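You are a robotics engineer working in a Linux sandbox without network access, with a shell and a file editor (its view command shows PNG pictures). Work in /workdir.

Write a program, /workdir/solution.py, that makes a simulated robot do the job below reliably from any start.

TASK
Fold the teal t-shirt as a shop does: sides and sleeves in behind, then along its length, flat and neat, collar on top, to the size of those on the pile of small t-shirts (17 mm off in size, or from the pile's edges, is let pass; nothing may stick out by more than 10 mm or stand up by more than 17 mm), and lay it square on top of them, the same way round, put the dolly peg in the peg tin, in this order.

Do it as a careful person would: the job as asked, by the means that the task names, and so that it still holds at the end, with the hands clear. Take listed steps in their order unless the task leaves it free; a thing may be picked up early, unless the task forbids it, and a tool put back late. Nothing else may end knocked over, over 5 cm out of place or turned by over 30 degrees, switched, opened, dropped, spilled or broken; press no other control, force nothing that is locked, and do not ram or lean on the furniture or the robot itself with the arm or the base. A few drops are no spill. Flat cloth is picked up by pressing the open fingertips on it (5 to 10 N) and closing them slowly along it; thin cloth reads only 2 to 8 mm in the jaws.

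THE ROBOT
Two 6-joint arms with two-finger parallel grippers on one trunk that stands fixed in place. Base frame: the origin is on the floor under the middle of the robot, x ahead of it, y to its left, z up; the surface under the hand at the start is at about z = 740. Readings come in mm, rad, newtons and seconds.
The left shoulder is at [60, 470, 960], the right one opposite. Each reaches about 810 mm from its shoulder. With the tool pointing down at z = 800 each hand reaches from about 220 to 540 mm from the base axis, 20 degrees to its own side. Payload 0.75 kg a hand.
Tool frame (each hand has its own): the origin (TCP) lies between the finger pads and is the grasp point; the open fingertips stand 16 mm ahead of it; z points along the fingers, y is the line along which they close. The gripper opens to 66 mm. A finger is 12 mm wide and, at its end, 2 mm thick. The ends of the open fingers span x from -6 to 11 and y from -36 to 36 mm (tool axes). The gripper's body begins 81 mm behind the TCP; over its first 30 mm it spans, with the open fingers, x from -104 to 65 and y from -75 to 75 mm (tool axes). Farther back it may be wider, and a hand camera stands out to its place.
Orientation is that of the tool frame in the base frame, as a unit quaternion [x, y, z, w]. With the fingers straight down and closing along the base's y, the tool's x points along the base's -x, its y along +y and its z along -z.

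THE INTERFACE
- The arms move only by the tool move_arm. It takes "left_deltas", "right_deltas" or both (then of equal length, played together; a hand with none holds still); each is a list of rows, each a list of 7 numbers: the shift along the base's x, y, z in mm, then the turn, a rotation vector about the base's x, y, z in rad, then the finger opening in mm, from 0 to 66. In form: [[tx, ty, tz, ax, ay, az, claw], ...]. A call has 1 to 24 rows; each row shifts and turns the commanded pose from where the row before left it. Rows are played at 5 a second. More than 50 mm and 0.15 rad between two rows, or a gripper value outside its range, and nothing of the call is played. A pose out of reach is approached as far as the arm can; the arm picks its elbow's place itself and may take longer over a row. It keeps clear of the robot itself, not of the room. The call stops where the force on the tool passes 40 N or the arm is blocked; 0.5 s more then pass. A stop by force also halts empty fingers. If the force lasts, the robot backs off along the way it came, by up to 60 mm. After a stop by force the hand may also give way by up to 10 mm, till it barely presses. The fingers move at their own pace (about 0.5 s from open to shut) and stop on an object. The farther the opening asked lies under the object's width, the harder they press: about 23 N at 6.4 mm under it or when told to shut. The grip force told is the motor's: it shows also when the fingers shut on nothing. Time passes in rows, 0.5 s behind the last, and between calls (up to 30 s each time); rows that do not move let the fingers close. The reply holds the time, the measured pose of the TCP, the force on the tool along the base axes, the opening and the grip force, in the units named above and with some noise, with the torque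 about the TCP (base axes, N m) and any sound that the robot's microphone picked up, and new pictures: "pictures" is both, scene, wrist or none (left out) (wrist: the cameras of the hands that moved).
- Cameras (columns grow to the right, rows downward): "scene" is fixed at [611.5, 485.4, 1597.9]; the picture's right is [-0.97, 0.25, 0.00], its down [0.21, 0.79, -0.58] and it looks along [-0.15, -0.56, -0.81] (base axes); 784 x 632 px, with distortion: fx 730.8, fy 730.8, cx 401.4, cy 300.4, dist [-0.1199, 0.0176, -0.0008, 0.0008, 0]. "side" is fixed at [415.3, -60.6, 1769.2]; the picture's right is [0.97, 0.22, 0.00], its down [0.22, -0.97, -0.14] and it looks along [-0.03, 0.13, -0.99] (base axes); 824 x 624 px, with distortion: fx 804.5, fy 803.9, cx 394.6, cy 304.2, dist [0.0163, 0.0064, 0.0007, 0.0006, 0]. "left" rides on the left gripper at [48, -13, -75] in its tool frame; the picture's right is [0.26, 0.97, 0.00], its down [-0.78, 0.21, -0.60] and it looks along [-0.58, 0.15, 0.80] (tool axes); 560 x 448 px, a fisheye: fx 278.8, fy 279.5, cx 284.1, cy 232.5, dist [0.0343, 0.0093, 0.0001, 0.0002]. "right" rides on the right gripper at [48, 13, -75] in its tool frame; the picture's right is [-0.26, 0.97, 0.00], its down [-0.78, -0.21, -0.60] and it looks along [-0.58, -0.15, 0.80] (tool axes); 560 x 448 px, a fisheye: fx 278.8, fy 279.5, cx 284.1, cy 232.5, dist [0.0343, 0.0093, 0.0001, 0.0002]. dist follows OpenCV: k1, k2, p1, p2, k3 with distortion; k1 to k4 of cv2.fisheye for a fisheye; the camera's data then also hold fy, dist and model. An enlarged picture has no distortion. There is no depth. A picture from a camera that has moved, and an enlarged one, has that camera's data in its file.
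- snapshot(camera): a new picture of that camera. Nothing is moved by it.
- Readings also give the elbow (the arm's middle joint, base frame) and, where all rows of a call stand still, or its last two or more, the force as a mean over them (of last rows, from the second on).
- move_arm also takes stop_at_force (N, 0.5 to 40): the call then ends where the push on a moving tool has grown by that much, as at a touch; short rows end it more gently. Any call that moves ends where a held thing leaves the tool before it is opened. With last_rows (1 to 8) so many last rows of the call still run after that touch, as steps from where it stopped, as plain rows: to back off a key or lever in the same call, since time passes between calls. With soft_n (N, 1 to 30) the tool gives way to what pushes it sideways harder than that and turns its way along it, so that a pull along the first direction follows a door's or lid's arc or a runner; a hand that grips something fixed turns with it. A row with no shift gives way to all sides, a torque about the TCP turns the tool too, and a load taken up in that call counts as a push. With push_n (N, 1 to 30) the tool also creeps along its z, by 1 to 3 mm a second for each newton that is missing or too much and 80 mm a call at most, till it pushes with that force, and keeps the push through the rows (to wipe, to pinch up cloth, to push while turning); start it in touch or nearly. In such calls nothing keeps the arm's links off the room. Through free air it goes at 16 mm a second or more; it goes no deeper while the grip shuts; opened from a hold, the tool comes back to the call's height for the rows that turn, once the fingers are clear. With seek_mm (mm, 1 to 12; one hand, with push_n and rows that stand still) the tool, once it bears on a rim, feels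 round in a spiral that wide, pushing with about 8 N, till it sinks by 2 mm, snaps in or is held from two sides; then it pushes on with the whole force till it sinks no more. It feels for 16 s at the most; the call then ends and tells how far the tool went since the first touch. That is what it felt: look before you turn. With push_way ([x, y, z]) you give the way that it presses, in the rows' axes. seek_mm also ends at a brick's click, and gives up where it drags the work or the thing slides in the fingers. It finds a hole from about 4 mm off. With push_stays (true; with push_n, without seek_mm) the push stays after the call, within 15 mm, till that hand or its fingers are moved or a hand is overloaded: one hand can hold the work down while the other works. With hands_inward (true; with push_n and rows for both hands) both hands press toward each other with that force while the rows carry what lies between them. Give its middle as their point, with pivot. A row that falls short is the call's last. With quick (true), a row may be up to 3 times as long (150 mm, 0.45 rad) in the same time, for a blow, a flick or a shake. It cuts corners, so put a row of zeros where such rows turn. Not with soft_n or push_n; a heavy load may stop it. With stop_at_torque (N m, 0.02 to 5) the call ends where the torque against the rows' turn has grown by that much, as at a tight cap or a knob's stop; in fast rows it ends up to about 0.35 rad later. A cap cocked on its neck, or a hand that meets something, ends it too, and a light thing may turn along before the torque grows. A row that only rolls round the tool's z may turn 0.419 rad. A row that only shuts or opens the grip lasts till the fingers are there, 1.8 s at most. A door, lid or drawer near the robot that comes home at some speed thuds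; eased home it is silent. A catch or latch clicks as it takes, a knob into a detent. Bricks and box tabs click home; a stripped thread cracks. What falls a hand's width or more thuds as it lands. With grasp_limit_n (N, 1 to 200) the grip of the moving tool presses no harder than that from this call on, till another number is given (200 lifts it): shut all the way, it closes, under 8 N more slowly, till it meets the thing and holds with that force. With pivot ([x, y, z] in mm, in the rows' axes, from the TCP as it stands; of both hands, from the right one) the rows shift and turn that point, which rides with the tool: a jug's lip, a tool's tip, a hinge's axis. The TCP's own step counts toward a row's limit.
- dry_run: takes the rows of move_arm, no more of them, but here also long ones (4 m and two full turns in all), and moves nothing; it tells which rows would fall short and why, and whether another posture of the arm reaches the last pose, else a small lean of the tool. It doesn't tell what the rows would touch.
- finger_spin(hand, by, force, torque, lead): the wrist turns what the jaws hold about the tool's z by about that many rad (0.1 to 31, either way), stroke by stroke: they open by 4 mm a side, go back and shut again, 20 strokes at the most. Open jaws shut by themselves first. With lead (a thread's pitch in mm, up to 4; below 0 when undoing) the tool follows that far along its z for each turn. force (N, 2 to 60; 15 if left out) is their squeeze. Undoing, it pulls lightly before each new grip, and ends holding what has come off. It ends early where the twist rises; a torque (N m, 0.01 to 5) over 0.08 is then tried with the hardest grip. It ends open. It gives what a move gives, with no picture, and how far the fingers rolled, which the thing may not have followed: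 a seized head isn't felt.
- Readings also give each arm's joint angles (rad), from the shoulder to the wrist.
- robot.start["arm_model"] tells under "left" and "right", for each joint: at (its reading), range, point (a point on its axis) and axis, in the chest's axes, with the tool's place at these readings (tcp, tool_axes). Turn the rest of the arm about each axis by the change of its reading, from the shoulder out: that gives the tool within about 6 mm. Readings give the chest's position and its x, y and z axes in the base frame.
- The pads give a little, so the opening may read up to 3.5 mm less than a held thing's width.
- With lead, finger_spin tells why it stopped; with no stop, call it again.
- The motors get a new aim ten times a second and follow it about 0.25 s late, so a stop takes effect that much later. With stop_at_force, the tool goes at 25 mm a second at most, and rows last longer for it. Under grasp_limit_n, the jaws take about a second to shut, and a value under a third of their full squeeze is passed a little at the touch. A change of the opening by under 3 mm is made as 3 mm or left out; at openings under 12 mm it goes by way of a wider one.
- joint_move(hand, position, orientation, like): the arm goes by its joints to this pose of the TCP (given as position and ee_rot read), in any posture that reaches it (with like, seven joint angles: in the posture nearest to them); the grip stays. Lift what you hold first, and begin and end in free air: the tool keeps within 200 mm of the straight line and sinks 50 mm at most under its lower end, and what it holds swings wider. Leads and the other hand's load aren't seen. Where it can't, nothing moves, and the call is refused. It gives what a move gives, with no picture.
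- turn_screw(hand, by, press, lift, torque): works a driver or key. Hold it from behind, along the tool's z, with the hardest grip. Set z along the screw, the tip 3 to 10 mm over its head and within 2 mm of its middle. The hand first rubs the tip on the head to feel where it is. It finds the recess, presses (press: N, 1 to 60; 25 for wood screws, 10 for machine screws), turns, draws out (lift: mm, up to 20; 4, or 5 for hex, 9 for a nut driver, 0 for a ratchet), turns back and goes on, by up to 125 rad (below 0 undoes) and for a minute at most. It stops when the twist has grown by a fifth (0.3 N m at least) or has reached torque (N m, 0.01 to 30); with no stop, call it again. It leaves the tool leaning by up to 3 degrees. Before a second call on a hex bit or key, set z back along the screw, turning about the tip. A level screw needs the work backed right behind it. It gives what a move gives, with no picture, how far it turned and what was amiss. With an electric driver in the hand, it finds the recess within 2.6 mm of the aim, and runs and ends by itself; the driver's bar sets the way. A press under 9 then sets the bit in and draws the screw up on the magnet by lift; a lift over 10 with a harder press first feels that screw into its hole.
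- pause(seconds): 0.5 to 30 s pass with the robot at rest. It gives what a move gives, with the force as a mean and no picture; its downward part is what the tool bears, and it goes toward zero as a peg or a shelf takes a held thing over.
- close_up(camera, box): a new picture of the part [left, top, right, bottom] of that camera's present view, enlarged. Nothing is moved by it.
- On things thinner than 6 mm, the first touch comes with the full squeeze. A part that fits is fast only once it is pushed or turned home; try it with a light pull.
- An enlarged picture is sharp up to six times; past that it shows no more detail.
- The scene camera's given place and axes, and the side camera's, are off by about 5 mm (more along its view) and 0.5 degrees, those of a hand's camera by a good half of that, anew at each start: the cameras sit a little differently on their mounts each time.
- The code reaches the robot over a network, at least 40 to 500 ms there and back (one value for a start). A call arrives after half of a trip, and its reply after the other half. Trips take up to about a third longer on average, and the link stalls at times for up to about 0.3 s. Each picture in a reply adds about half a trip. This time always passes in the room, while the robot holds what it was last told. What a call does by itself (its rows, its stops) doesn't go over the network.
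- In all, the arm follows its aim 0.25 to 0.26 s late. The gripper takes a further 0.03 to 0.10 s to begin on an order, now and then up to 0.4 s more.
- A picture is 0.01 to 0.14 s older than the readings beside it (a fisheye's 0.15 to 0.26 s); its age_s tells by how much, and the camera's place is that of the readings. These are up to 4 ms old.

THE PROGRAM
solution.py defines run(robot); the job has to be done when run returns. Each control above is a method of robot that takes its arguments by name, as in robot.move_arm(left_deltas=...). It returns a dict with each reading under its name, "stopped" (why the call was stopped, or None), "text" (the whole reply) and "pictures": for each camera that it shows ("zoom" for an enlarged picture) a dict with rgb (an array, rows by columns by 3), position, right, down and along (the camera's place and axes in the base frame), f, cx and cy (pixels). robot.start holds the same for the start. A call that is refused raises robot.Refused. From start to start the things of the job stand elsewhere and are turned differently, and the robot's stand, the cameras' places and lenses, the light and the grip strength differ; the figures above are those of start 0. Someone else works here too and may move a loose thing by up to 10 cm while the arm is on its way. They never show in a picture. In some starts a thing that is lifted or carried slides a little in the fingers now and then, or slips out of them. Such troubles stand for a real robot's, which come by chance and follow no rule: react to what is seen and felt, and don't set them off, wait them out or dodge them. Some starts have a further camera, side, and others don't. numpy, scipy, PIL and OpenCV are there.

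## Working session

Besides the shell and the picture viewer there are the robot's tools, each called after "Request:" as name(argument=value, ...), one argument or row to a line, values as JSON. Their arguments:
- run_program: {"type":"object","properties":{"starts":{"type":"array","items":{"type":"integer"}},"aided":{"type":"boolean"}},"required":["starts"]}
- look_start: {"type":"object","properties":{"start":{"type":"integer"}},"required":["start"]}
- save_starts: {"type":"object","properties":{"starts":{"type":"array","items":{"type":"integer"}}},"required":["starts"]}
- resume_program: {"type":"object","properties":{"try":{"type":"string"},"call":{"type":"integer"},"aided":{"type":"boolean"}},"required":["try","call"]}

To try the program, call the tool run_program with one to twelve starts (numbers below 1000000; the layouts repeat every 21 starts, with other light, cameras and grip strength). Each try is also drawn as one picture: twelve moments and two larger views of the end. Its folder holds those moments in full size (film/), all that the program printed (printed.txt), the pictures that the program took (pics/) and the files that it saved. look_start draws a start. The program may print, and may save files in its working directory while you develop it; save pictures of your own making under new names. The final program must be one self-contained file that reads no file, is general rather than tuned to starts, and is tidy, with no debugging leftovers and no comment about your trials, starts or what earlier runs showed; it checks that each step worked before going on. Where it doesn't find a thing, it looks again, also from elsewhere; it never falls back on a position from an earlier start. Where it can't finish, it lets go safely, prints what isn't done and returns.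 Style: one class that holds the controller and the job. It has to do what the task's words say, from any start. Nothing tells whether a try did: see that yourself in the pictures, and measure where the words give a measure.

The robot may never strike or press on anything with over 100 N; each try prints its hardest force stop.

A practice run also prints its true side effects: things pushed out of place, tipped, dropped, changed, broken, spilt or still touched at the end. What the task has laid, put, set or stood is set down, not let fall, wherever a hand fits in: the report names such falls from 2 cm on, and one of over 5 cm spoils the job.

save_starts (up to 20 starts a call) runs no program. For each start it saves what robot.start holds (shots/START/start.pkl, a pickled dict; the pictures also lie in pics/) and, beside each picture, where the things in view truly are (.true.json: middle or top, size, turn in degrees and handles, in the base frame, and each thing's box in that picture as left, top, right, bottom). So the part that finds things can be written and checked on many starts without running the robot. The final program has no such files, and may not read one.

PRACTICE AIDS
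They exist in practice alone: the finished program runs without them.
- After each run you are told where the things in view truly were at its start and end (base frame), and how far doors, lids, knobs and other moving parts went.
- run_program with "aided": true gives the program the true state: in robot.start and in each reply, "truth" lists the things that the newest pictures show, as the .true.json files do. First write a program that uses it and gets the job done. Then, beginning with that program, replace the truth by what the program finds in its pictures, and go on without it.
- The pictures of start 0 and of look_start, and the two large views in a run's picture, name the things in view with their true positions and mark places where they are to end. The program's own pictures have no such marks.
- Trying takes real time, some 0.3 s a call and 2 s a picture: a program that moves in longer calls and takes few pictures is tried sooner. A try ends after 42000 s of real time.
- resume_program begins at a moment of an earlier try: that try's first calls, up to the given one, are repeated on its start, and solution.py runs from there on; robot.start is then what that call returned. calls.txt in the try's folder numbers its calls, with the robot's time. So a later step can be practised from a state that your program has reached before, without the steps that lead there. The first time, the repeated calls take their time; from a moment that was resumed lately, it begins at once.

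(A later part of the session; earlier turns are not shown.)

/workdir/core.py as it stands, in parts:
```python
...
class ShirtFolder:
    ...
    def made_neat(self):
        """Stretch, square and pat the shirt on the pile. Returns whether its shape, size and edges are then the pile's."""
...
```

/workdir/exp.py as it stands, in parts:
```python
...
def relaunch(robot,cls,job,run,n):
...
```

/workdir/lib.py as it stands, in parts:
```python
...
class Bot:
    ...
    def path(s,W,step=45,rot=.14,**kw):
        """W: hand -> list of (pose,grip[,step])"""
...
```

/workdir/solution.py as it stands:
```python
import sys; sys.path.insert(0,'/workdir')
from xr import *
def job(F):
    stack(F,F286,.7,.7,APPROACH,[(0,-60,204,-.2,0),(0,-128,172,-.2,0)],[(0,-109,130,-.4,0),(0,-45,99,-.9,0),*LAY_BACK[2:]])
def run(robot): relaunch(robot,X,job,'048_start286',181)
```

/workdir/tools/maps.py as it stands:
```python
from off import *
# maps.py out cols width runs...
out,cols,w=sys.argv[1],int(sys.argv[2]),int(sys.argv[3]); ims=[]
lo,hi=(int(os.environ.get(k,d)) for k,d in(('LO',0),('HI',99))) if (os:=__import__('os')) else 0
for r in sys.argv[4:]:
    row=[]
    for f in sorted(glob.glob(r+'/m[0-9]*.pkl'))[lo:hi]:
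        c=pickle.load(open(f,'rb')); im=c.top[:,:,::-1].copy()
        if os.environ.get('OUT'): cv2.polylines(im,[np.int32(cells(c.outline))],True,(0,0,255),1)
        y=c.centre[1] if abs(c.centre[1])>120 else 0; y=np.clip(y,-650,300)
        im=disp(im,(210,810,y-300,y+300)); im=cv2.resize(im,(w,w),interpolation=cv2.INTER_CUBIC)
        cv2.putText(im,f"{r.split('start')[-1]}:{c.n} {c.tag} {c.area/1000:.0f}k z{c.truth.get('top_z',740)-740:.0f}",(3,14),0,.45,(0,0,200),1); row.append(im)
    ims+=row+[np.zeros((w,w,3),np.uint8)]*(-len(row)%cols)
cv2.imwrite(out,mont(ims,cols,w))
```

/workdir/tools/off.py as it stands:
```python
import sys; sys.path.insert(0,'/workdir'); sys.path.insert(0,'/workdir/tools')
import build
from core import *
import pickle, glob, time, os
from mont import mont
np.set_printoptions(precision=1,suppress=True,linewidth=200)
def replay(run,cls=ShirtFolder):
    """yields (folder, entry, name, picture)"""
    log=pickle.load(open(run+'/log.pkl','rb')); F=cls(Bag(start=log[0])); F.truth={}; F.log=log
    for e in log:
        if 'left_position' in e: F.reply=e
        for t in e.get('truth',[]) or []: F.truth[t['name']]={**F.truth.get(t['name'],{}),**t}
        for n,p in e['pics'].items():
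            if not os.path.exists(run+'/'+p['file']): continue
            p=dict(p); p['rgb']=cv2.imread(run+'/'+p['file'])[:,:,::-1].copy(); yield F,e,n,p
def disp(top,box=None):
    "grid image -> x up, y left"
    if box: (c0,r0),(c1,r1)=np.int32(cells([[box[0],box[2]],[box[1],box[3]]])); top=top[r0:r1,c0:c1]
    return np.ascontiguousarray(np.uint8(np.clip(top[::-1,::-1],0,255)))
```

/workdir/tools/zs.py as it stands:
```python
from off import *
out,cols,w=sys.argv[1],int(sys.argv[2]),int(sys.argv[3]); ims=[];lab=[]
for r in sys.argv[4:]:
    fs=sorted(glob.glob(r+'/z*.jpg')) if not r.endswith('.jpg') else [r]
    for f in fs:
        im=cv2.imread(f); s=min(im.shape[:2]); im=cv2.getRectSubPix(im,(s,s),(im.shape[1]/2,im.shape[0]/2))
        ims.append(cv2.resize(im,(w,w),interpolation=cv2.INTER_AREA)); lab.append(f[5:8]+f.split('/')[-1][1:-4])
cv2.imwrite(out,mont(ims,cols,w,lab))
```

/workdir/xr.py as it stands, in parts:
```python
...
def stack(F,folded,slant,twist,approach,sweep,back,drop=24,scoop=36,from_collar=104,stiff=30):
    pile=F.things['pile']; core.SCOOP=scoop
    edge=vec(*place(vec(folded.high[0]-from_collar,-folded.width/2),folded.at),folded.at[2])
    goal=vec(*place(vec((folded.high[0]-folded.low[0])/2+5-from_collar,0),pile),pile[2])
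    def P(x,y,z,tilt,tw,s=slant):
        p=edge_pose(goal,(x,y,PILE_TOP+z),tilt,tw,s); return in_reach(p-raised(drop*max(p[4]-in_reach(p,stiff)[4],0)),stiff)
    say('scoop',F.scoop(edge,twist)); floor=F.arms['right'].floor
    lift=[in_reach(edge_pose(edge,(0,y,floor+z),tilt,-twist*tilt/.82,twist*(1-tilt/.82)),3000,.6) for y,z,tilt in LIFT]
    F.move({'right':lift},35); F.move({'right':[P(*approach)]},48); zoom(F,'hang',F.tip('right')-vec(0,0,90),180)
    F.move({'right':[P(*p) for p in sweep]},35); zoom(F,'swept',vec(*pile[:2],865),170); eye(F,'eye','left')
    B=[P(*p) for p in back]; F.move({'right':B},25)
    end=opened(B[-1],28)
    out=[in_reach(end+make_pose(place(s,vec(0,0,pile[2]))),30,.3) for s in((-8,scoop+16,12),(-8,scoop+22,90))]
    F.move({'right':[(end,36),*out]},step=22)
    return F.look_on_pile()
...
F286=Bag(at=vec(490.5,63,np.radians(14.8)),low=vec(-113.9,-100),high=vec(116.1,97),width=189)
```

View /workdir/runs/049_start286/film.png

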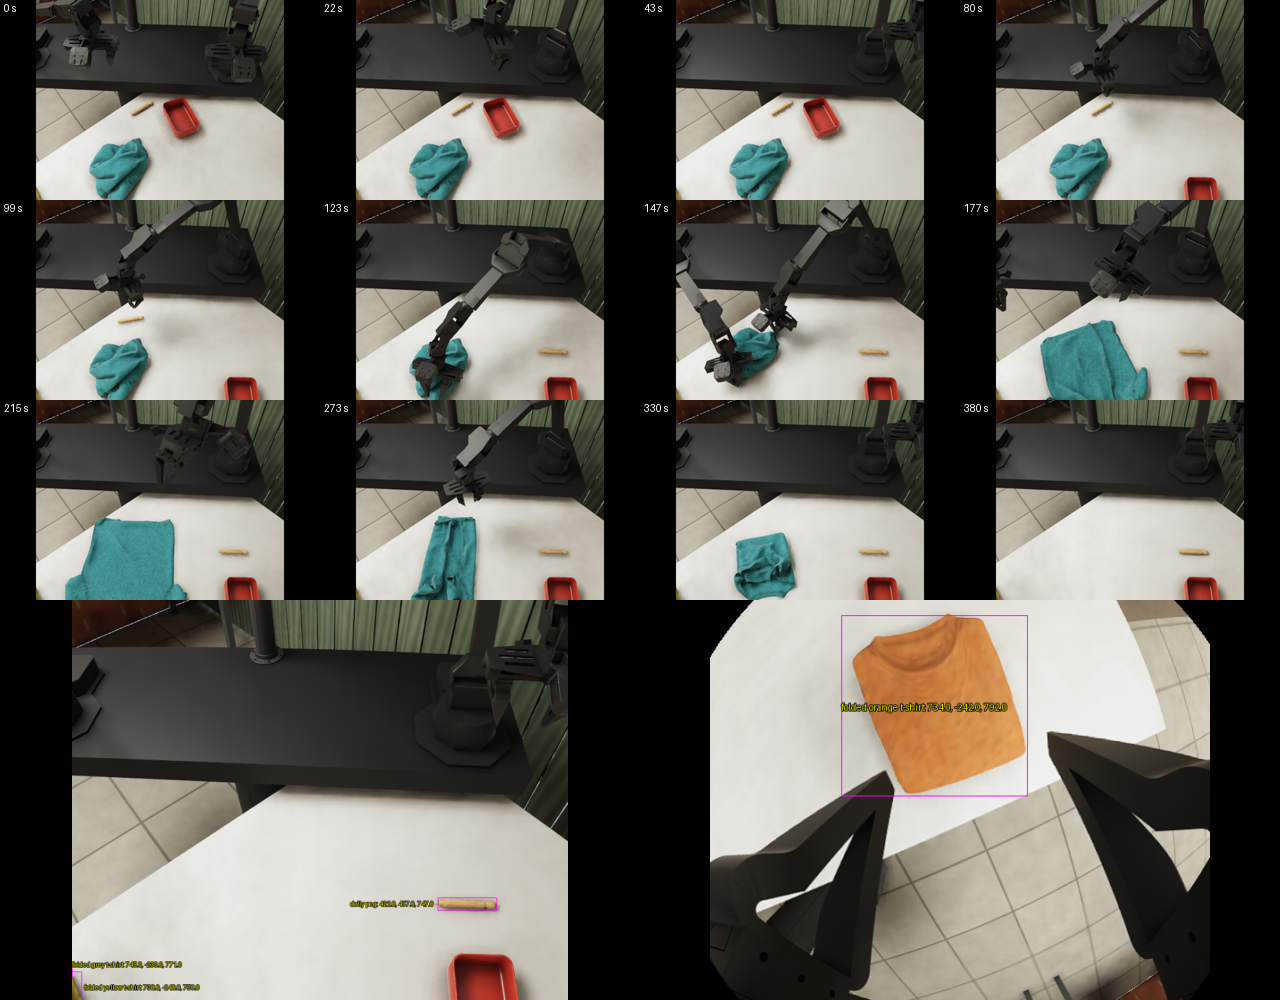

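```bash
cd /workdir; sed -i "s/^def job(F):/def job(F):\n    F.things['pile']=vec(734.2,-241.4,np.radians(40.9))/" solution.py; sed -i "s/; eye(F,'eye','left')//" xr.py; cat solution.py
```

```text
import sys; sys.path.insert(0,'/workdir')
from xr import *
def job(F):
    F.things['pile']=vec(734.2,-241.4,np.radians(40.9))
    stack(F,F286,.7,.7,APPROACH,[(0,-60,204,-.2,0),(0,-128,172,-.2,0)],[(0,-109,130,-.4,0),(0,-45,99,-.9,0),*LAY_BACK[2:]])
def run(robot): relaunch(robot,X,job,'048_start286',181)
```

Request:
resume_program(
  try="048_start286",
  call=181,
  aided=true,
)

```text
start 286: the program ran to its end; ended at 381 s after 17 calls; force stops 0; side effects: none; picture: runs/050_start286/film.png
truly, at the start (base frame, mm): teal t-shirt middle [513.0, 48.0, 766.0], its own corners (two of the hem, then the upper outer ends) [[530.0, 58.0, 741.0], [464.0, 67.0, 741.0], [422.0, 72.0, 745.0], [612.0, 54.0, 741.0]], the middle of its top edge [423.0, 119.0, 741.0], 24% lying open; dolly peg middle [243.0, 97.0, 747.0], turned -139.0 degrees; peg tin top [290.0, 256.0, 744.0], turned -64.0 degrees; peg tin middle [290.0, 256.0, 765.0], turned -64.0 degrees
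truly, at the end (base frame, mm): teal t-shirt middle [751.0, -241.0, 819.0], its own corners (two of the hem, then the upper outer ends) [[803.0, -196.0, 812.0], [800.0, -212.0, 807.0], [727.0, -202.0, 804.0], [735.0, -197.0, 824.0]], the middle of its top edge [850.0, -187.0, 799.0], 25% lying open; dolly peg middle [422.0, 457.0, 747.0], turned 180.0 degrees; peg tin top [605.0, 458.0, 744.0], turned -90.0 degrees; folded orange t-shirt middle [737.0, -242.0, 792.0], turned -50.0 degrees; folded grey t-shirt middle [747.0, -239.0, 771.0], turned -49.0 degrees; folded yellow t-shirt middle [740.0, -240.0, 750.0], turned -52.0 degrees
```

```bash
cd /workdir; cut -c1-200 runs/050_start286/out.txt; rm -f a.png; python tools/zs.py a.png 3 450 runs/050_start286
```

```text
#182 move/<genexpr> t=345.4 real=2 r:[ 544. -154.  934.] t0.9 e=[  95. -107.  136.] Fz=-1 g=62.2
#183 move/<genexpr> t=348.8 real=2 r:[447. -47. 798.] t0.9 e=[-1.  0.  0.] Fz=5 g=62.2
#184 move/<genexpr> t=350.0 real=5 r:[449. -47. 768.] t0.9 e=[-0. -0. -0.] Fz=6 g=62.2
#185 move/<genexpr> t=352.6 real=17 r:[528.  16. 771.] t0.9 e=[ 1. -2.  0.] Fz=6 g=62.2
#186 move/<genexpr> t=354.1 real=15 r:[520.  11. 752.] t0.8 e=[2. 2. 6.] Fz=7 g=8.1
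scoop True
#187 move/<genexpr> t=358.5 real=62 r:[ 466.   25. 1013.] t0.0 e=[-0.  1. -0.] Fz=-7 g=7.8
#188 move/<genexpr> t=360.1 real=17 r:[ 633. -104. 1013.] t-0.2 e=[-2. -2. -3.] Fz=-6 g=7.8
#191 move/<genexpr> t=363.0 real=37 r:[ 831. -328.  945.] t-1.2 e=[ 1. -0. -3.] Fz=4 g=7.8
#192 move/<genexpr> t=366.2 real=48 r:[ 711. -189.  819.] t-1.2 e=[-1.  3.  4.] Fz=8 g=7.8
#193 move/<genexpr> t=368.4 real=17 r:[ 669. -156.  918.] t-1.2 e=[-2.  0. -0.] Fz=-5 g=35.5
#194 move/<genexpr> t=372.4 real=6 r:[ 632. -214.  939.] t0.5 e=[-29.  63. -70.] Fz=-1 g=65.9
#195 move/<genexpr> t=376.4 real=3 r:[ 559. -286.  936.] t0.5 e=[-101.   -9.  -72.] Fz=3 g=65.9
#196 move/<genexpr> t=380.2 real=2 r:[ 663. -279. 1008.] t0.5 e=[ 2. -1. -1.] Fz=5 g=65.9
FIT [ 760.6 -238.4] 35.7 0.888 [-108.7  -97.7] [113.4  93.4] size [222.1 191.1]
LYING [[29, -21], [14, -21], [15, -4], [30, -5]] over [-20.1  13.9  23.7  -7.7] size [222.1 191.1] 0.888
REPORT on1 com [11. -8.] neck [122. -31.] [[-91, -85], [122, -97], [119, 24], [-68, 83]] z 17.0 47.0 slab [737.0, -242.0] -50.0
TIPS [[80, -7, 10], [68, -18, 5], [18, 37, 2], [27, 36, 22]]
```

View /workdir/a.png

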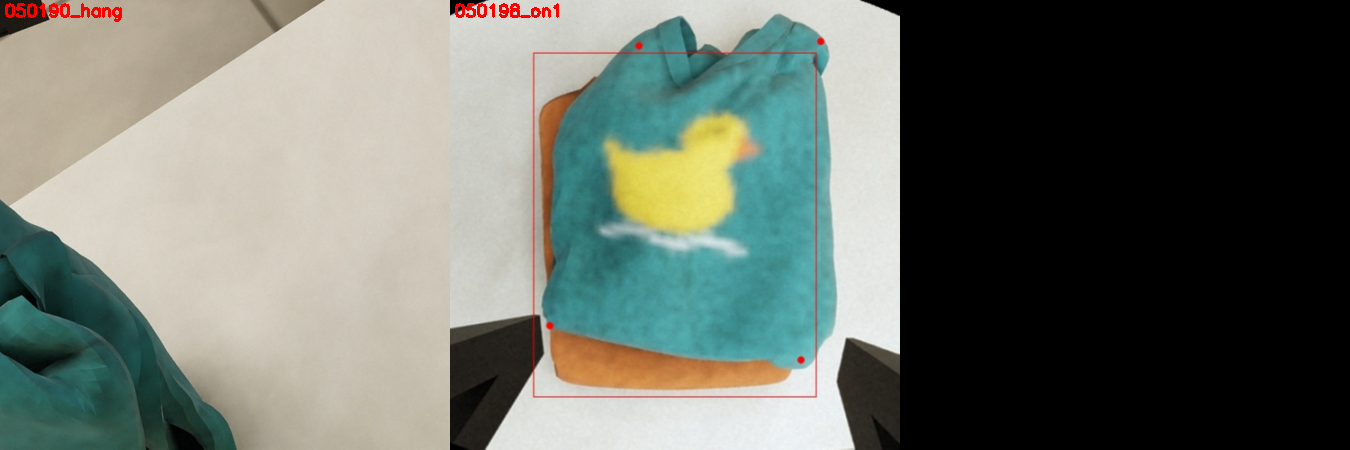

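```bash
cd /workdir; cat > solution.py <<'EOF'
import sys; sys.path.insert(0,'/workdir')
from xr import *
def job(F):
    F.things['pile']=vec(734.2,-241.4,np.radians(40.9))
    stack(F,F286,.7,.7,(-15,170,214,-.2,0),[(-15,-50,204,-.2,0),(-15,-118,172,-.2,0)],[(-15,-99,130,-.4,0),(-18,-40,99,-.9,0),(-22,20,58,-1.2,0),(-24,62,15,-1.25,0),(-24,54,13,-1.25,0)],from_collar=88)
def run(robot): relaunch(robot,X,job,'048_start286',181)
EOF
```

```text
(no output)
```

Request:
resume_program(
  try="048_start286",
  call=181,
  aided=true,
)

```text
start 286: the program ran to its end; ended at 381 s after 17 calls; force stops 0; side effects: none; picture: runs/051_start286/film.png
truly, at the start (base frame, mm): teal t-shirt middle [513.0, 48.0, 766.0], its own corners (two of the hem, then the upper outer ends) [[530.0, 58.0, 741.0], [464.0, 67.0, 741.0], [422.0, 72.0, 745.0], [612.0, 54.0, 741.0]], the middle of its top edge [423.0, 119.0, 741.0], 24% lying open; dolly peg middle [243.0, 97.0, 747.0], turned -139.0 degrees; peg tin top [290.0, 256.0, 744.0], turned -64.0 degrees; peg tin middle [290.0, 256.0, 765.0], turned -64.0 degrees
truly, at the end (base frame, mm): teal t-shirt middle [739.0, -248.0, 820.0], its own corners (two of the hem, then the upper outer ends) [[778.0, -200.0, 825.0], [789.0, -214.0, 808.0], [737.0, -181.0, 803.0], [725.0, -218.0, 817.0]], the middle of its top edge [836.0, -200.0, 807.0], 24% lying open; dolly peg middle [422.0, 457.0, 747.0], turned 180.0 degrees; peg tin top [605.0, 458.0, 744.0], turned -90.0 degrees; folded orange t-shirt middle [736.0, -242.0, 792.0], turned -50.0 degrees; folded grey t-shirt middle [747.0, -239.0, 771.0], turned -49.0 degrees; folded yellow t-shirt middle [740.0, -240.0, 750.0], turned -51.0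 degrees
```

```bash
cd /workdir; cut -c1-200 runs/051_start286/out.txt; rm -f a.png; python tools/zs.py a.png 3 450 runs/051_start286
```

```text
#182 move/<genexpr> t=345.4 real=2 r:[ 552. -151.  934.] t0.9 e=[  88. -109.  137.] Fz=-1 g=62.2
#183 move/<genexpr> t=348.6 real=2 r:[464. -42. 798.] t0.9 e=[-1.  1.  0.] Fz=5 g=62.2
#184 move/<genexpr> t=349.8 real=4 r:[464. -42. 768.] t0.9 e=[-0.  1. -0.] Fz=6 g=62.2
#185 move/<genexpr> t=352.6 real=20 r:[544.  21. 770.] t0.9 e=[ 2. -2. -0.] Fz=6 g=62.2
#186 move/<genexpr> t=354.3 real=16 r:[535.  18. 754.] t0.8 e=[3. 4. 9.] Fz=7 g=8.9
scoop True
#187 move/<genexpr> t=358.7 real=46 r:[ 471.   18. 1013.] t0.0 e=[-0.  1.  0.] Fz=-7 g=7.8
#188 move/<genexpr> t=360.3 real=14 r:[ 633. -103. 1012.] t-0.2 e=[-2. -1. -4.] Fz=-6 g=7.8
#191 move/<genexpr> t=363.1 real=55 r:[ 826. -319.  946.] t-1.2 e=[ 1.  0. -3.] Fz=3 g=7.4
#192 move/<genexpr> t=366.3 real=56 r:[ 705. -193.  820.] t-1.2 e=[0. 3. 5.] Fz=8 g=7.4
#193 move/<genexpr> t=368.5 real=20 r:[ 663. -159.  919.] t-1.2 e=[-1.  1.  1.] Fz=-5 g=36.3
#194 move/<genexpr> t=372.5 real=4 r:[ 643. -204.  942.] t0.5 e=[-17.  74. -66.] Fz=2 g=65.9
#195 move/<genexpr> t=376.5 real=2 r:[ 561. -286.  937.] t0.5 e=[-100.   -8.  -72.] Fz=-0 g=65.9
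#196 move/<genexpr> t=380.5 real=2 r:[ 663. -278. 1007.] t0.5 e=[ 2. -1. -2.] Fz=5 g=65.9
FIT [ 748.6 -246.2] 38.3 0.915 [-107.8  -89.2] [111.7  90.8] size [219.5 180. ]
LYING [[11, -18], [4, -18], [4, -10], [11, -10]] over [-10.1  13.9   3.7 -16.2] size [219.5 180. ] 0.915
REPORT on1 com [-2. -7.] neck [104. -32.] [[-94, -84], [106, -99], [83, 54], [-92, 73]] z 18.0 49.0 slab [736.0, -242.0] -50.0
TIPS [[59, 5, 23], [59, -13, 6], [40, 46, 1], [7, 25, 15]]
```

View /workdir/a.png

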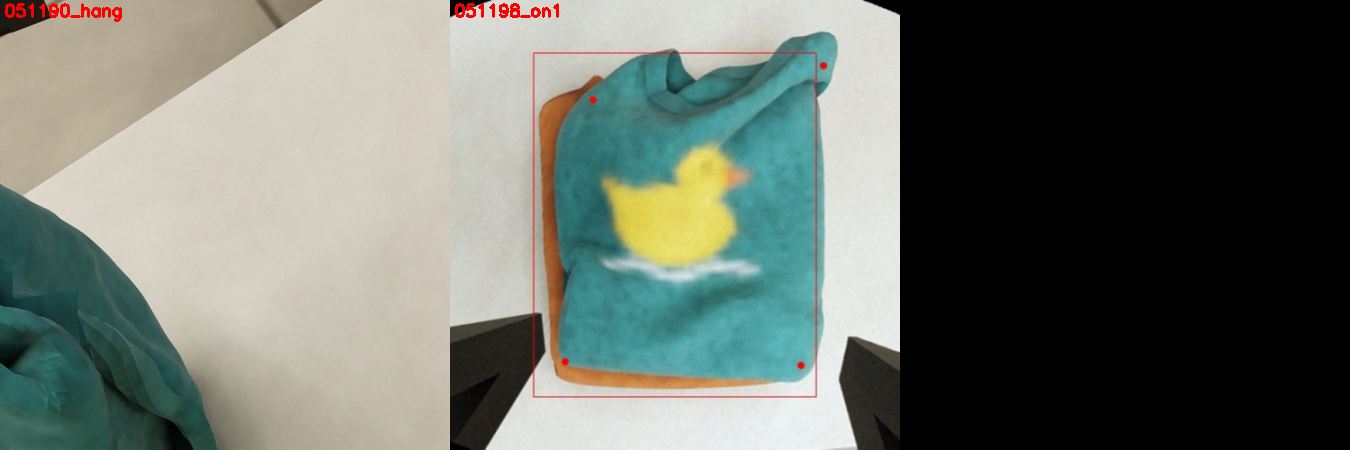

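```bash
cd /workdir; cat > solution.py <<'EOF'
import sys; sys.path.insert(0,'/workdir')
from xr import *
def job(F):
    F.things['pile']=vec(734.2,-241.4,np.radians(40.9))
    stack(F,F286,.7,.7,(-15,170,214,-.2,0,.9),[(-20,-50,204,-.2,.11,1.),(-22,-118,172,-.2,.11,1.)],[(-17,-99,130,-.4,.11,1.),(-16,-36,99,-.9,.04,.8),(-22,30,58,-1.2,0),(-24,72,15,-1.25,0),(-24,64,13,-1.25,0)],from_collar=88)
def run(robot): relaunch(robot,X,job,'048_start286',181)
EOF
```

```text
(no output)
```

Request:
resume_program(
  try="048_start286",
  call=181,
  aided=true,
)

```text
start 286: the program ran to its end; ended at 387 s after 20 calls; force stops 0; side effects: none; picture: runs/052_start286/film.png
truly, at the start (base frame, mm): teal t-shirt middle [513.0, 48.0, 766.0], its own corners (two of the hem, then the upper outer ends) [[530.0, 58.0, 741.0], [464.0, 67.0, 741.0], [422.0, 72.0, 745.0], [612.0, 54.0, 741.0]], the middle of its top edge [423.0, 119.0, 741.0], 24% lying open; dolly peg middle [243.0, 97.0, 747.0], turned -139.0 degrees; peg tin top [290.0, 256.0, 744.0], turned -64.0 degrees; peg tin middle [290.0, 256.0, 765.0], turned -64.0 degrees
truly, at the end (base frame, mm): teal t-shirt middle [790.0, -290.0, 826.0], its own corners (two of the hem, then the upper outer ends) [[839.0, -248.0, 834.0], [817.0, -222.0, 823.0], [724.0, -183.0, 805.0], [797.0, -285.0, 845.0]], the middle of its top edge [860.0, -238.0, 806.0], 18% lying open; dolly peg middle [422.0, 457.0, 747.0], turned 180.0 degrees; peg tin top [605.0, 458.0, 744.0], turned -90.0 degrees
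```

```bash
cd /workdir; cut -c1-200 runs/052_start286/out.txt | tail -13; rm -f a.png; python tools/zs.py a.png 1 450 runs/052_start286/z*on1.jpg
```

```text
    !! ["right hand out of reach, approached as far as the arm can: row 7 (row 7: the arm can't take that pose from this posture; short by 24.0 mm and 0.122 rad)"]
#193 move/<genexpr> t=366.1 real=11 r:[ 783. -272.  905.] t-1.2 e=[ 126. -119.  -14.] Fz=-9 g=35.9
    !! ["right hand out of reach, approached as far as the arm can: row 1 (row 1: the arm can't take that pose from this posture; short by 19.0 mm and 0.035 rad)"]
#194 move/<genexpr> t=370.2 real=29 r:[ 707. -289.  943.] t0.5 e=[ 47. -11. -66.] Fz=-5 g=65.9
#195 move/<genexpr> t=374.4 real=3 r:[ 600. -312.  957.] t0.5 e=[-60. -35. -52.] Fz=-6 g=65.9
#196 move/<genexpr> t=375.5 real=1 r:[ 617. -303.  964.] t0.5 e=[-44. -26. -45.] Fz=-5 g=65.9
    !! ['right hand out of reach, approached as far as the arm can: row 3 (row 3: the arm is stretched; short by 22.0 mm and 0.122 rad)']
#198 move/<genexpr> t=383.4 real=3 r:[ 523. -239.  991.] t0.5 e=[-138.   39.  -18.] Fz=5 g=65.9
    !! ['right hand out of reach, approached as far as the arm can: row 21 (row 21: joint 6 at its end (1 is at the shoulder); short by 4.0 mm and 0.035 rad)', 'stopped in row 22 (right hand): the arm
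FIT [ 790.3 -322.4] 6.4 0.297 [-94.5 -49.2] [94.8 44.5] size [189.3  93.7]
LYING
REPORT on1 com [ 12. -73.] neck [ 99. -78.] [[-82, -96], [55, -137], [110, -38], [17, 58]] z 24.0 81.0 slab [734.0, -242.0] -50.0
TIPS [[77, -72, 32], [76, -38, 21], [30, 52, 3], [21, -73, 43]]
```

View /workdir/a.png

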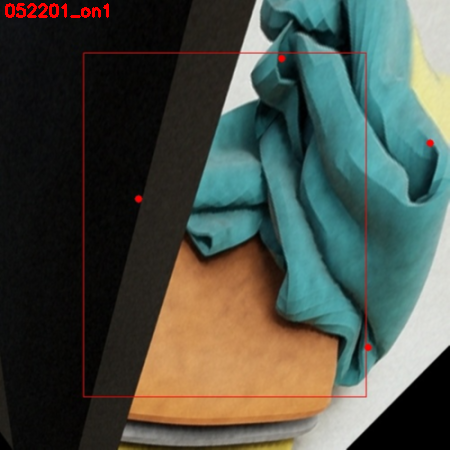

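```bash
cd /workdir; cat > solution.py <<'EOF'
import sys; sys.path.insert(0,'/workdir')
from xr import *
def job(F):
    F.things['pile']=vec(734.2,-241.4,np.radians(40.9))
    stack(F,F286,.7,.4,(-15,170,214,-.2,0),[(-20,-50,204,-.2,.11),(-22,-118,172,-.2,.11)],[(-17,-99,130,-.4,.11),(-12,-36,99,-.9,.04),(-14,30,58,-1.2,0,.6),(-16,72,15,-1.25,0,.5),(-16,64,13,-1.25,0,.5)],from_collar=92)
def run(robot): relaunch(robot,X,job,'048_start286',181)
EOF
```

```text
(no output)
```

Request:
resume_program(
  try="048_start286",
  call=181,
  aided=true,
)

```text
start 286: the program ran to its end; ended at 380 s after 16 calls; force stops 0; side effects: none; picture: runs/053_start286/film.png
truly, at the start (base frame, mm): teal t-shirt middle [513.0, 48.0, 766.0], its own corners (two of the hem, then the upper outer ends) [[530.0, 58.0, 741.0], [464.0, 67.0, 741.0], [422.0, 72.0, 745.0], [612.0, 54.0, 741.0]], the middle of its top edge [423.0, 119.0, 741.0], 24% lying open; dolly peg middle [243.0, 97.0, 747.0], turned -139.0 degrees; peg tin top [290.0, 256.0, 744.0], turned -64.0 degrees; peg tin middle [290.0, 256.0, 765.0], turned -64.0 degrees
truly, at the end (base frame, mm): teal t-shirt middle [729.0, -233.0, 822.0], its own corners (two of the hem, then the upper outer ends) [[761.0, -170.0, 823.0], [809.0, -223.0, 818.0], [718.0, -174.0, 803.0], [701.0, -202.0, 820.0]], the middle of its top edge [811.0, -200.0, 804.0], 23% lying open; dolly peg middle [422.0, 457.0, 747.0], turned 180.0 degrees; peg tin top [605.0, 458.0, 744.0], turned -90.0 degrees; folded orange t-shirt middle [734.0, -242.0, 792.0], turned -50.0 degrees; folded grey t-shirt middle [745.0, -239.0, 771.0], turned -48.0 degrees; folded yellow t-shirt middle [738.0, -240.0, 750.0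], turned -51.0 degrees
```

```bash
cd /workdir; cut -c1-200 runs/053_start286/out.txt | tail -13; rm -f a.png; python tools/zs.py a.png 1 450 runs/053_start286/z*on1.jpg
```

```text
#186 move/<genexpr> t=355.2 real=26 r:[532.  18. 754.] t0.8 e=[3. 5. 8.] Fz=6 g=10.4
scoop True
#187 move/<genexpr> t=359.2 real=60 r:[ 436.  -20. 1013.] t0.0 e=[-0.  1. -0.] Fz=-7 g=10.0
#188 move/<genexpr> t=360.8 real=19 r:[ 631. -106. 1013.] t-0.2 e=[-2. -2. -3.] Fz=-5 g=9.6
#191 move/<genexpr> t=363.7 real=40 r:[ 817. -326.  953.] t-0.9 e=[ 1.  0. -2.] Fz=-1 g=9.6
#192 move/<genexpr> t=367.1 real=60 r:[ 703. -183.  822.] t-1.1 e=[1. 2. 7.] Fz=7 g=9.6
#193 move/<genexpr> t=369.3 real=23 r:[ 661. -150.  920.] t-1.1 e=[-0.  1.  3.] Fz=-4 g=35.5
#194 move/<genexpr> t=374.5 real=3 r:[ 571. -268.  934.] t0.5 e=[-90.  10. -74.] Fz=1 g=65.9
#195 move/<genexpr> t=379.7 real=3 r:[ 661. -279. 1009.] t0.5 e=[ 1. -2.  0.] Fz=6 g=65.9
FIT [ 736.7 -230.1] 41.9 0.858 [-108.6  -99.8] [101.6  98.3] size [210.2 198.1]
LYING [[6, 8], [9, 8], [9, 5], [6, 5]] over [-12.7  -1.3  -1.   12.8] size [210.2 198.1] 0.858
REPORT on1 com [ 2. 10.] neck [ 86. -17.] [[-70, -76], [119, -59], [78, 90], [-102, 71]] z 20.0 61.0 slab [734.0, -242.0] -50.0
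TIPS [[67, 38, 21], [70, -34, 16], [31, 62, 1], [0, 52, 18]]
```

View /workdir/a.png

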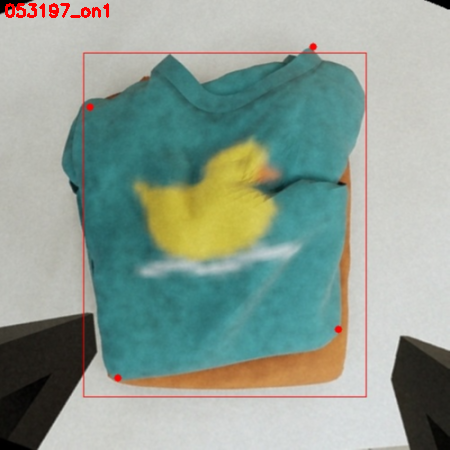

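```bash
cd /workdir; cat > solution.py <<'EOF'
import sys; sys.path.insert(0,'/workdir')
from xr import *
def job(F):
    F.things['pile']=vec(734.2,-241.4,np.radians(40.9))
    sh=lambda ps:[(x-20,y+6,*r) for x,y,*r in ps]
    stack(F,F286,.7,.62,sh([APPROACH])[0],sh(SWEEP),sh(LAY_BACK),from_collar=96,drop=18)
    F.made_neat()
def run(robot): relaunch(robot,X,job,'048_start286',181)
EOF
```

```text
(no output)
```

Request:
resume_program(
  try="048_start286",
  call=181,
  aided=true,
)

```text
start 286: the program ran to its end; ended at 485 s after 44 calls; force stops 0; side effects: none; picture: runs/054_start286/film.png
truly, at the start (base frame, mm): teal t-shirt middle [513.0, 48.0, 766.0], its own corners (two of the hem, then the upper outer ends) [[530.0, 58.0, 741.0], [464.0, 67.0, 741.0], [422.0, 72.0, 745.0], [612.0, 54.0, 741.0]], the middle of its top edge [423.0, 119.0, 741.0], 24% lying open; dolly peg middle [243.0, 97.0, 747.0], turned -139.0 degrees; peg tin top [290.0, 256.0, 744.0], turned -64.0 degrees; peg tin middle [290.0, 256.0, 765.0], turned -64.0 degrees
truly, at the end (base frame, mm): teal t-shirt middle [725.0, -244.0, 816.0], its own corners (two of the hem, then the upper outer ends) [[775.0, -176.0, 810.0], [791.0, -231.0, 807.0], [705.0, -194.0, 803.0], [710.0, -201.0, 820.0]], the middle of its top edge [826.0, -182.0, 805.0], 26% lying open; dolly peg middle [422.0, 457.0, 747.0], turned 180.0 degrees; peg tin top [605.0, 458.0, 744.0], turned -90.0 degrees; folded orange t-shirt middle [734.0, -238.0, 792.0], turned -52.0 degrees; folded grey t-shirt middle [746.0, -237.0, 771.0], turned -50.0 degrees; folded yellow t-shirt middle [740.0, -240.0, 750.0], turned -51.0 degrees
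```

```bash
cd /workdir; cut -c1-200 runs/054_start286/out.txt | grep -vE '^#|^TIPS|^FIT'; rm -f a.png; python tools/zs.py a.png 5 350 runs/054_start286/z*on*.jpg
```

```text
scoop True
LYING [[13, -17], [-3, -16], [-2, 3], [14, 2]] over [-4.9  9.3  6.8 -4.9] size [219.7 189.8] 0.920
REPORT on1 com [-10.  -2.] neck [102. -32.] [[-97, -89], [108, -84], [115, 27], [-92, 80]] z 19.0 57.0 slab [734.0, -238.0] -52.0
LYING [[14, -17], [-3, -16], [-2, 3], [15, 2]] over [-5.1  9.7  7.1 -5.2] size [219.2 189.5] 0.918
REPORT on2 com [-10.  -2.] neck [102. -32.] [[-97, -89], [108, -84], [115, 27], [-92, 80]] z 19.0 57.0 slab [734.0, -238.0] -52.0
LYING [[15, -12], [2, -12], [3, 3], [16, 3]] over [-6.8  5.6 13.2 -4.4] size [225.2 186.5] 0.915
REPORT on3 com [-8. -1.] neck [107. -24.] [[-99, -89], [111, -77], [119, 37], [-95, 79]] z 15.0 42.0 slab [734.0, -238.0] -52.0
NUDGE [-48.4  48.3] [-27.2   3.3]
LYING [[-1, 0], [2, 0], [2, -3], [-1, -3]] over [-2.2  1.4  2.7 -1.1] size [227.8 187.1] 0.930
REPORT on4 com [-15.   0.] neck [101. -12.] [[-99, -90], [84, -96], [103, 58], [-111, 76]] z 16.0 43.0 slab [734.0, -238.0] -52.0
LYING [[5, -2], [4, -2], [4, -1], [5, -1]] over [-4.3  4.2  7.7  0.1] size [229.2 190.1] 0.931
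REPORT on5 com [-11.   1.] neck [107. -13.] [[-97, -88], [115, -69], [115, 53], [-104, 76]] z 14.0 41.0 slab [734.0, -238.0] -52.0
TIDY True
```

View /workdir/a.png

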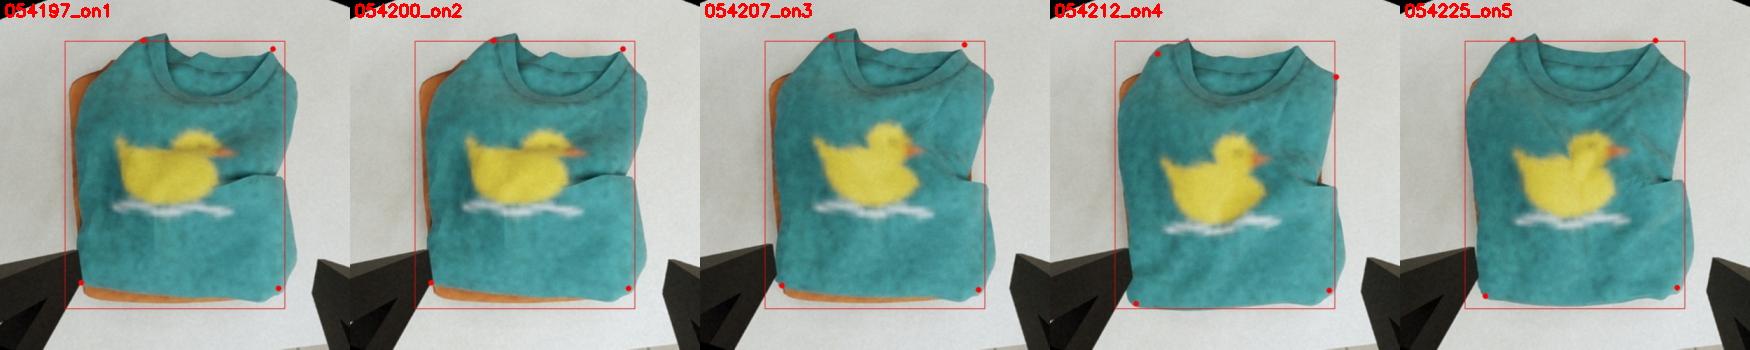

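```bash
cd /workdir; rm -f a.png; LO=2 PYTHONPATH=$PYTHONPATH:/workdir python tools/maps.py a.png 8 235 runs/048_start{244,265,286,307,328,349} 2>&1 | tail -3; sed -n 60,104p runs/048_start286/out.txt | cut -c1-180; grep -n "" runs/047_start180/out.txt | sed -n 42,62p | cut -c1-180
```

```text
#88 move/<genexpr> t=163.6 real=38 l:[661. 230. 752.] t0.7 e=[ -5. -17.   0.] Fz=3 g=3.0 r:[663. -71. 756.] t0.8 e=[-7. 15.  4.] Fz=-6 g=3.7
#89 move/<genexpr> t=165.7 real=22 l:[693. 248. 802.] t0.8 e=[1. 2. 0.] Fz=-5 g=25.9 r:[668. -83. 801.] t0.8 e=[-2.  3. -1.] Fz=-7 g=25.9
#90 move/<genexpr> t=170.2 real=3 l:[ 462.  216. 1162.] t0.4 e=[2. 1. 2.] Fz=-7 g=65.9 r:[ 460. -215. 1162.] t0.4 e=[ 0. -0.  2.] Fz=-6 g=65.9
==  spread n=94 area=104712 hid=0.00 duck=0 [[412.0, -113.0, 742.0], [309.0, 137.0, 746.0], [573.0, 239.0, 741.0], [654.0, -34.0, 753.0]] [678.0, 205.0, 742.0] [539.0, 100.0, 748.0
FIT [335.3   8. ] 25.6 0.744 [   6.5 -179.4] [418.4 179.5] size [411.9 359. ] sleeve 1116.0
LAYBY [array([307. , 144.5]), array([ 417.5, -108.4])] False
#95 move/<genexpr> t=176.7 real=3 l:[ 386.  172. 1006.] t0.1 e=[ 69.  37. 218.] Fz=5 g=35.9 r:[ 442. -153. 1006.] t0.1 e=[ 18. -57. 218.] Fz=2 g=35.9
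#96 move/<genexpr> t=181.3 real=3 l:[317. 134. 789.] t0.1 e=[-0. -0.  1.] Fz=3 g=35.9 r:[423. -97. 788.] t0.1 e=[-1. -1.  0.] Fz=4 g=35.9
#99 move/<genexpr> t=183.1 real=6 l:[320. 140. 743.] t0.1 e=[-0.  1.  3.] Fz=10 g=35.5 r:[ 429. -102.  745.] t0.1 e=[2. 0. 5.] Fz=8 g=35.5
#100 move/<genexpr> t=183.8 real=10 r:[ 429. -101.  744.] t0.1 e=[3. 1. 7.] Fz=12 g=35.5
#101 move/<genexpr> t=184.8 real=16 l:[322. 138. 743.] t0.1 e=[ 2. -0.  3.] Fz=9 g=2.6 r:[ 431. -100.  745.] t0.1 e=[4. 2. 8.] Fz=11 g=3.0
#102 move/<genexpr> t=188.2 real=50 l:[465. 170. 988.] t1.2 e=[-133.  -32. -195.] Fz=-5 g=2.6 r:[514. -61. 988.] t1.4 e=[ -84.  -26. -196.] Fz=3 g=3.0
#103 move/<genexpr> t=191.5 real=41 l:[ 600.  204. 1180.] t1.2 e=[ 2.  1. -3.] Fz=6 g=2.2 r:[ 602.  -36. 1184.] t1.4 e=[ 4. -1. -1.] Fz=-4 g=3.0
#104 move/<genexpr> t=192.5 real=12 l:[ 600.  215. 1181.] t1.2 e=[ 2.  1. -2.] Fz=6 g=2.2 r:[ 600.  -44. 1184.] t1.5 e=[ 2.  2. -1.] Fz=-4 g=3.0
#105 move/<genexpr> t=193.5 real=13 l:[ 600.  225. 1181.] t1.4 e=[ 2. -2. -2.] Fz=-6 g=2.6 r:[ 601.  -55. 1184.] t1.4 e=[ 3.  4. -1.] Fz=-5 g=3.0
#106 move/<genexpr> t=194.4 real=10 l:[ 596.  231. 1180.] t1.4 e=[-2. -7. -3.] Fz=5 g=2.6 r:[ 597.  -63. 1181.] t1.4 e=[-1.  8. -4.] Fz=4 g=3.0
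#107 move/<genexpr> t=197.9 real=44 l:[569. 229. 998.] t0.2 e=[212.  -3. 210.] Fz=-4 g=2.6 r:[ 566.  -59. 1000.] t0.2 e=[209.   5. 210.] Fz=3 g=3.0
#108 move/<genexpr> t=201.0 real=40 l:[360. 231. 791.] t0.2 e=[ 3. -1.  3.] Fz=-3 g=2.6 r:[353. -60. 790.] t0.2 e=[-4.  4. -0.] Fz=-4 g=2.6
#109 move/<genexpr> t=202.4 real=19 l:[331. 228. 752.] t0.1 e=[1. 0. 1.] Fz=4 g=2.6 r:[329. -58. 754.] t0.1 e=[-1.  2.  1.] Fz=3 g=2.6
#110 move/<genexpr> t=204.4 real=15 l:[306. 229. 802.] t0.1 e=[1. 1. 1.] Fz=-6 g=26.6 r:[304. -60. 804.] t0.1 e=[-1.  0.  1.] Fz=-5 g=25.5
#111 move/<genexpr> t=209.6 real=3 l:[ 385.  222. 1016.] t0.4 e=[ -75.    7. -144.] Fz=-6 g=65.9 r:[ 383. -137. 1016.] t0.4 e=[ -77.   78. -144.] Fz=-5 g=65.9
#112 move/<genexpr> t=214.6 real=3 l:[ 464.  214. 1160.] t0.4 e=[ 4. -1. -0.] Fz=-10 g=65.9 r:[ 461. -214. 1160.] t0.4 e=[ 1.  1. -0.] Fz=-10 g=65.9
==  spread n=116 area=130992 hid=0.00 duck=0 [[319.0, -58.0, 746.0], [296.0, 217.0, 750.0], [629.0, 256.0, 741.0], [616.0, -97.0, 741.0]] [715.0, 83.0, 742.0] [520.0, 77.0, 745.0] 
FIT [300.2  81.2] 0.3 0.916 [  -5.3 -204.8] [425.5 201.1] size [430.8 406. ] sleeve 5560.0
#117 move/<genexpr> t=221.0 real=3 l:[335. 219. 789.] t0.1 e=[-1.  1.  2.] Fz=4 g=35.9 r:[ 300. -470. 1081.] t0.0 e=[0. 0. 1.] Fz=1 g=35.5
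#119 move/<genexpr> t=222.5 real=4 l:[336. 216. 742.] t0.1 e=[-0. -1.  4.] Fz=11 g=35.5
#120 move/<genexpr> t=224.1 real=14 l:[336. 214. 742.] t0.1 e=[ 0. -2.  4.] Fz=11 g=3.0
#121 move/<genexpr> t=225.9 real=14 l:[336. 166. 771.] t0.1 e=[-1.  0.  0.] Fz=2 g=3.0
#122 move/<genexpr> t=227.8 real=13 l:[337. 135. 822.] t0.1 e=[-0.  0.  1.] Fz=-5 g=40.0
#123 move/<genexpr> t=230.6 real=8 l:[589. 271. 784.] t0.1 e=[ 0.  1. -2.] Fz=3 g=35.9
#125 move/<genexpr> t=232.2 real=5 l:[581. 267. 742.] t0.1 e=[ 0. -1.  4.] Fz=8 g=35.9
#126 move/<genexpr> t=233.8 real=18 l:[581. 266. 742.] t0.1 e=[ 0. -2.  4.] Fz=7 g=3.3
#127 move/<genexpr> t=236.2 real=27 l:[583. 128. 781.] t0.4 e=[-0. -1.  1.] Fz=2 g=3.3
#128 move/<genexpr> t=238.2 real=14 l:[584.  96. 832.] t0.5 e=[-0. -4.  1.] Fz=-5 g=40.3
#129 move/<genexpr> t=242.6 real=3 l:[ 461.  214. 1162.] t0.4 e=[ 1. -1.  2.] Fz=-6 g=65.9 r:[ 461. -213. 1161.] t0.4 e=[1. 2. 1.] Fz=-10 g=65.9
==  checked n=133 area=106116 hid=0.00 duck=0 [[310.0, -51.0, 744.0], [312.0, 132.0, 764.0], [614.0, 143.0, 763.0], [616.0, -97.0, 741.0]] [712.0, 86.0, 742.0] [516.0, 61.0, 746.0]
FIT [292.   89.6] 1.0 0.926 [  -1.8 -216.4] [424.5  96.9] size [426.2 313.3]
   SIDES [95.7 88. ] in old frame [104.8 100.4]
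#134 move/<genexpr> t=248.7 real=3 l:[340. -56. 785.] t0.3 e=[-1.  0. -2.] Fz=3 g=35.9 r:[ 585. -108.  790.] t0.4 e=[-1. -1.  1.] Fz=2 g=35.5
#137 move/<genexpr> t=250.3 real=6 l:[343. -66. 746.] t0.3 e=[ 0. -3.  8.] Fz=10 g=36.3 r:[ 585. -115.  747.] t0.4 e=[1. 0. 7.] Fz=9 g=35.5
#138 move/<genexpr> t=251.3 real=13 l:[345. -67. 746.] t0.3 e=[ 2. -5.  8.] Fz=7 g=4.1 r:[ 586. -114.  747.] t0.4 e=[2. 1. 6.] Fz=8 g=2.2
#139 move/<genexpr> t=254.7 real=41 l:[341.  54. 782.] t0.4 e=[ 0. -0.  1.] Fz=-4 g=4.1 r:[580.  61. 793.] t0.9 e=[-1. -0. -0.] Fz=5 g=2.2
#140 move/<genexpr> t=256.7 real=24 l:[342.  85. 833.] t0.4 e=[2. 0. 2.] Fz=-4 g=40.0 r:[577.  62. 839.] t0.9 e=[-3.  1. -4.] Fz=-6 g=40.3
#141 move/<genexpr> t=261.1 real=11 l:[ 461.  213. 1159.] t0.4 e=[ 1. -2. -1.] Fz=-9 g=65.9 r:[ 461. -215. 1164.] t0.4 e=[1. 0. 4.] Fz=-7 g=65.9
==  checked n=145 area=71612 hid=0.00 duck=0 [[309.0, 69.0, 763.0], [302.0, 106.0, 764.0], [604.0, 129.0, 764.0], [577.0, 36.0, 776.0]] [705.0, 78.0, 742.0] [509.0, 77.0, 749.0] 80
42:#64 move/<genexpr> t=125.4 real=81 l:[641. 148. 790.] t0.8 e=[-4. -8.  1.] Fz=3 g=3.1 r:[ 641. -149.  789.] t0.9 e=[-4.  6. -0.] Fz=3 g=2.7
43:#65 move/<genexpr> t=126.9 real=48 l:[667. 143. 755.] t0.8 e=[-5. -9.  3.] Fz=5 g=3.1 r:[ 669. -145.  754.] t0.8 e=[-3.  6.  2.] Fz=3 g=2.7
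44:#66 move/<genexpr> t=129.8 real=49 l:[695. 151. 799.] t0.9 e=[-2. -1. -3.] Fz=-7 g=26.1 r:[ 698. -154.  802.] t0.9 e=[ 1. -2. -0.] Fz=-7 g=25.7
45:#67 move/<genexpr> t=134.5 real=6 l:[ 460.  214. 1161.] t0.4 e=[ 0. -1.  1.] Fz=-5 g=65.9 r:[ 460. -215. 1161.] t0.4 e=[ 0. -0.  1.] Fz=-7 g=65.5
46:==  spread n=71 area=109620 hid=0.00 duck=0 [[429.0, -158.0, 744.0], [303.0, 93.0, 743.0], [527.0, 147.0, 741.0], [647.0, -128.0, 741.0]] [695.0, 120.0, 742.0] [543.0, 33.0, 748
47:FIT [330.  -46.6] 19.4 0.777 [   6.5 -200.7] [428.4 182. ] size [422.  382.7] sleeve 1464.0
48:LAYBY [array([299.7,  89.8]), array([ 401.4, -163.1])] False
49:#72 move/<genexpr> t=141.3 real=3 l:[ 381.  145. 1007.] t0.1 e=[ 70.  63. 219.] Fz=3 g=35.9 r:[ 433. -182. 1007.] t0.1 e=[ 23. -30. 219.] Fz=4 g=35.9
50:#73 move/<genexpr> t=146.1 real=3 l:[310.  81. 789.] t0.1 e=[-1.  0.  1.] Fz=3 g=35.9 r:[ 410. -152.  789.] t0.1 e=[-0. -0.  1.] Fz=2 g=35.9
51:#76 move/<genexpr> t=148.0 real=13 l:[309.  82. 745.] t0.1 e=[ 0. -1.  5.] Fz=10 g=35.9 r:[ 409. -151.  745.] t0.1 e=[0. 1. 5.] Fz=10 g=35.5
52:#77 move/<genexpr> t=149.0 real=21 l:[310.  81. 745.] t0.1 e=[ 1. -2.  5.] Fz=10 g=3.1 r:[ 410. -148.  745.] t0.1 e=[2. 3. 5.] Fz=9 g=2.3
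53:#78 move/<genexpr> t=152.3 real=46 l:[436.  95. 977.] t1.4 e=[-130.  -18. -208.] Fz=-4 g=3.1 r:[ 482. -127.  978.] t1.2 e=[ -84.  -13. -208.] Fz=-2 g=2.3
54:#79 move/<genexpr> t=155.8 real=39 l:[ 569.  114. 1185.] t1.4 e=[3. 1. 0.] Fz=-2 g=2.7 r:[ 566. -113. 1183.] t1.2 e=[ 0.  1. -2.] Fz=6 g=2.3
55:#80 move/<genexpr> t=156.8 real=9 l:[ 568.  125. 1181.] t1.4 e=[ 2. -0. -4.] Fz=5 g=2.7 r:[ 566. -124. 1186.] t1.2 e=[0. 1. 1.] Fz=-6 g=2.3
56:#81 move/<genexpr> t=157.7 real=11 l:[ 567.  135. 1182.] t1.3 e=[ 1. -2. -3.] Fz=-5 g=2.7 r:[ 566. -134. 1182.] t1.2 e=[-0.  4. -3.] Fz=5 g=2.3
57:#82 move/<genexpr> t=158.7 real=9 l:[ 564.  144. 1184.] t1.2 e=[-2. -5. -2.] Fz=-0 g=2.7 r:[ 563. -142. 1185.] t1.1 e=[-3.  8.  0.] Fz=-7 g=2.3
58:#83 move/<genexpr> t=162.3 real=40 l:[ 624.  140. 1046.] t0.2 e=[299.  -5. 256.] Fz=-2 g=2.7 r:[ 623. -139. 1048.] t0.2 e=[298.   6. 258.] Fz=-1 g=2.3
59:#84 move/<genexpr> t=165.8 real=46 l:[326. 144. 791.] t0.2 e=[ 1. -1.  1.] Fz=-6 g=2.7 r:[ 324. -142.  791.] t0.2 e=[-1.  3.  1.] Fz=-4 g=2.3
60:#85 move/<genexpr> t=167.2 real=22 l:[298. 140. 754.] t0.1 e=[-0. -1.  1.] Fz=4 g=2.7 r:[ 297. -139.  755.] t0.1 e=[-1.  2.  2.] Fz=4 g=2.3
61:#86 move/<genexpr> t=169.7 real=24 l:[273. 142. 803.] t0.1 e=[-0.  1. -0.] Fz=-7 g=25.7 r:[ 273. -141.  805.] t0.1 e=[-0.  0.  2.] Fz=-6 g=26.5
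62:#87 move/<genexpr> t=174.9 real=3 l:[ 368.  178. 1015.] t0.4 e=[ -92.  -37. -145.] Fz=-5 g=65.9 r:[ 367. -178. 1016.] t0.4 e=[ -93.   37. -144.] Fz=-6 g=65.9
```

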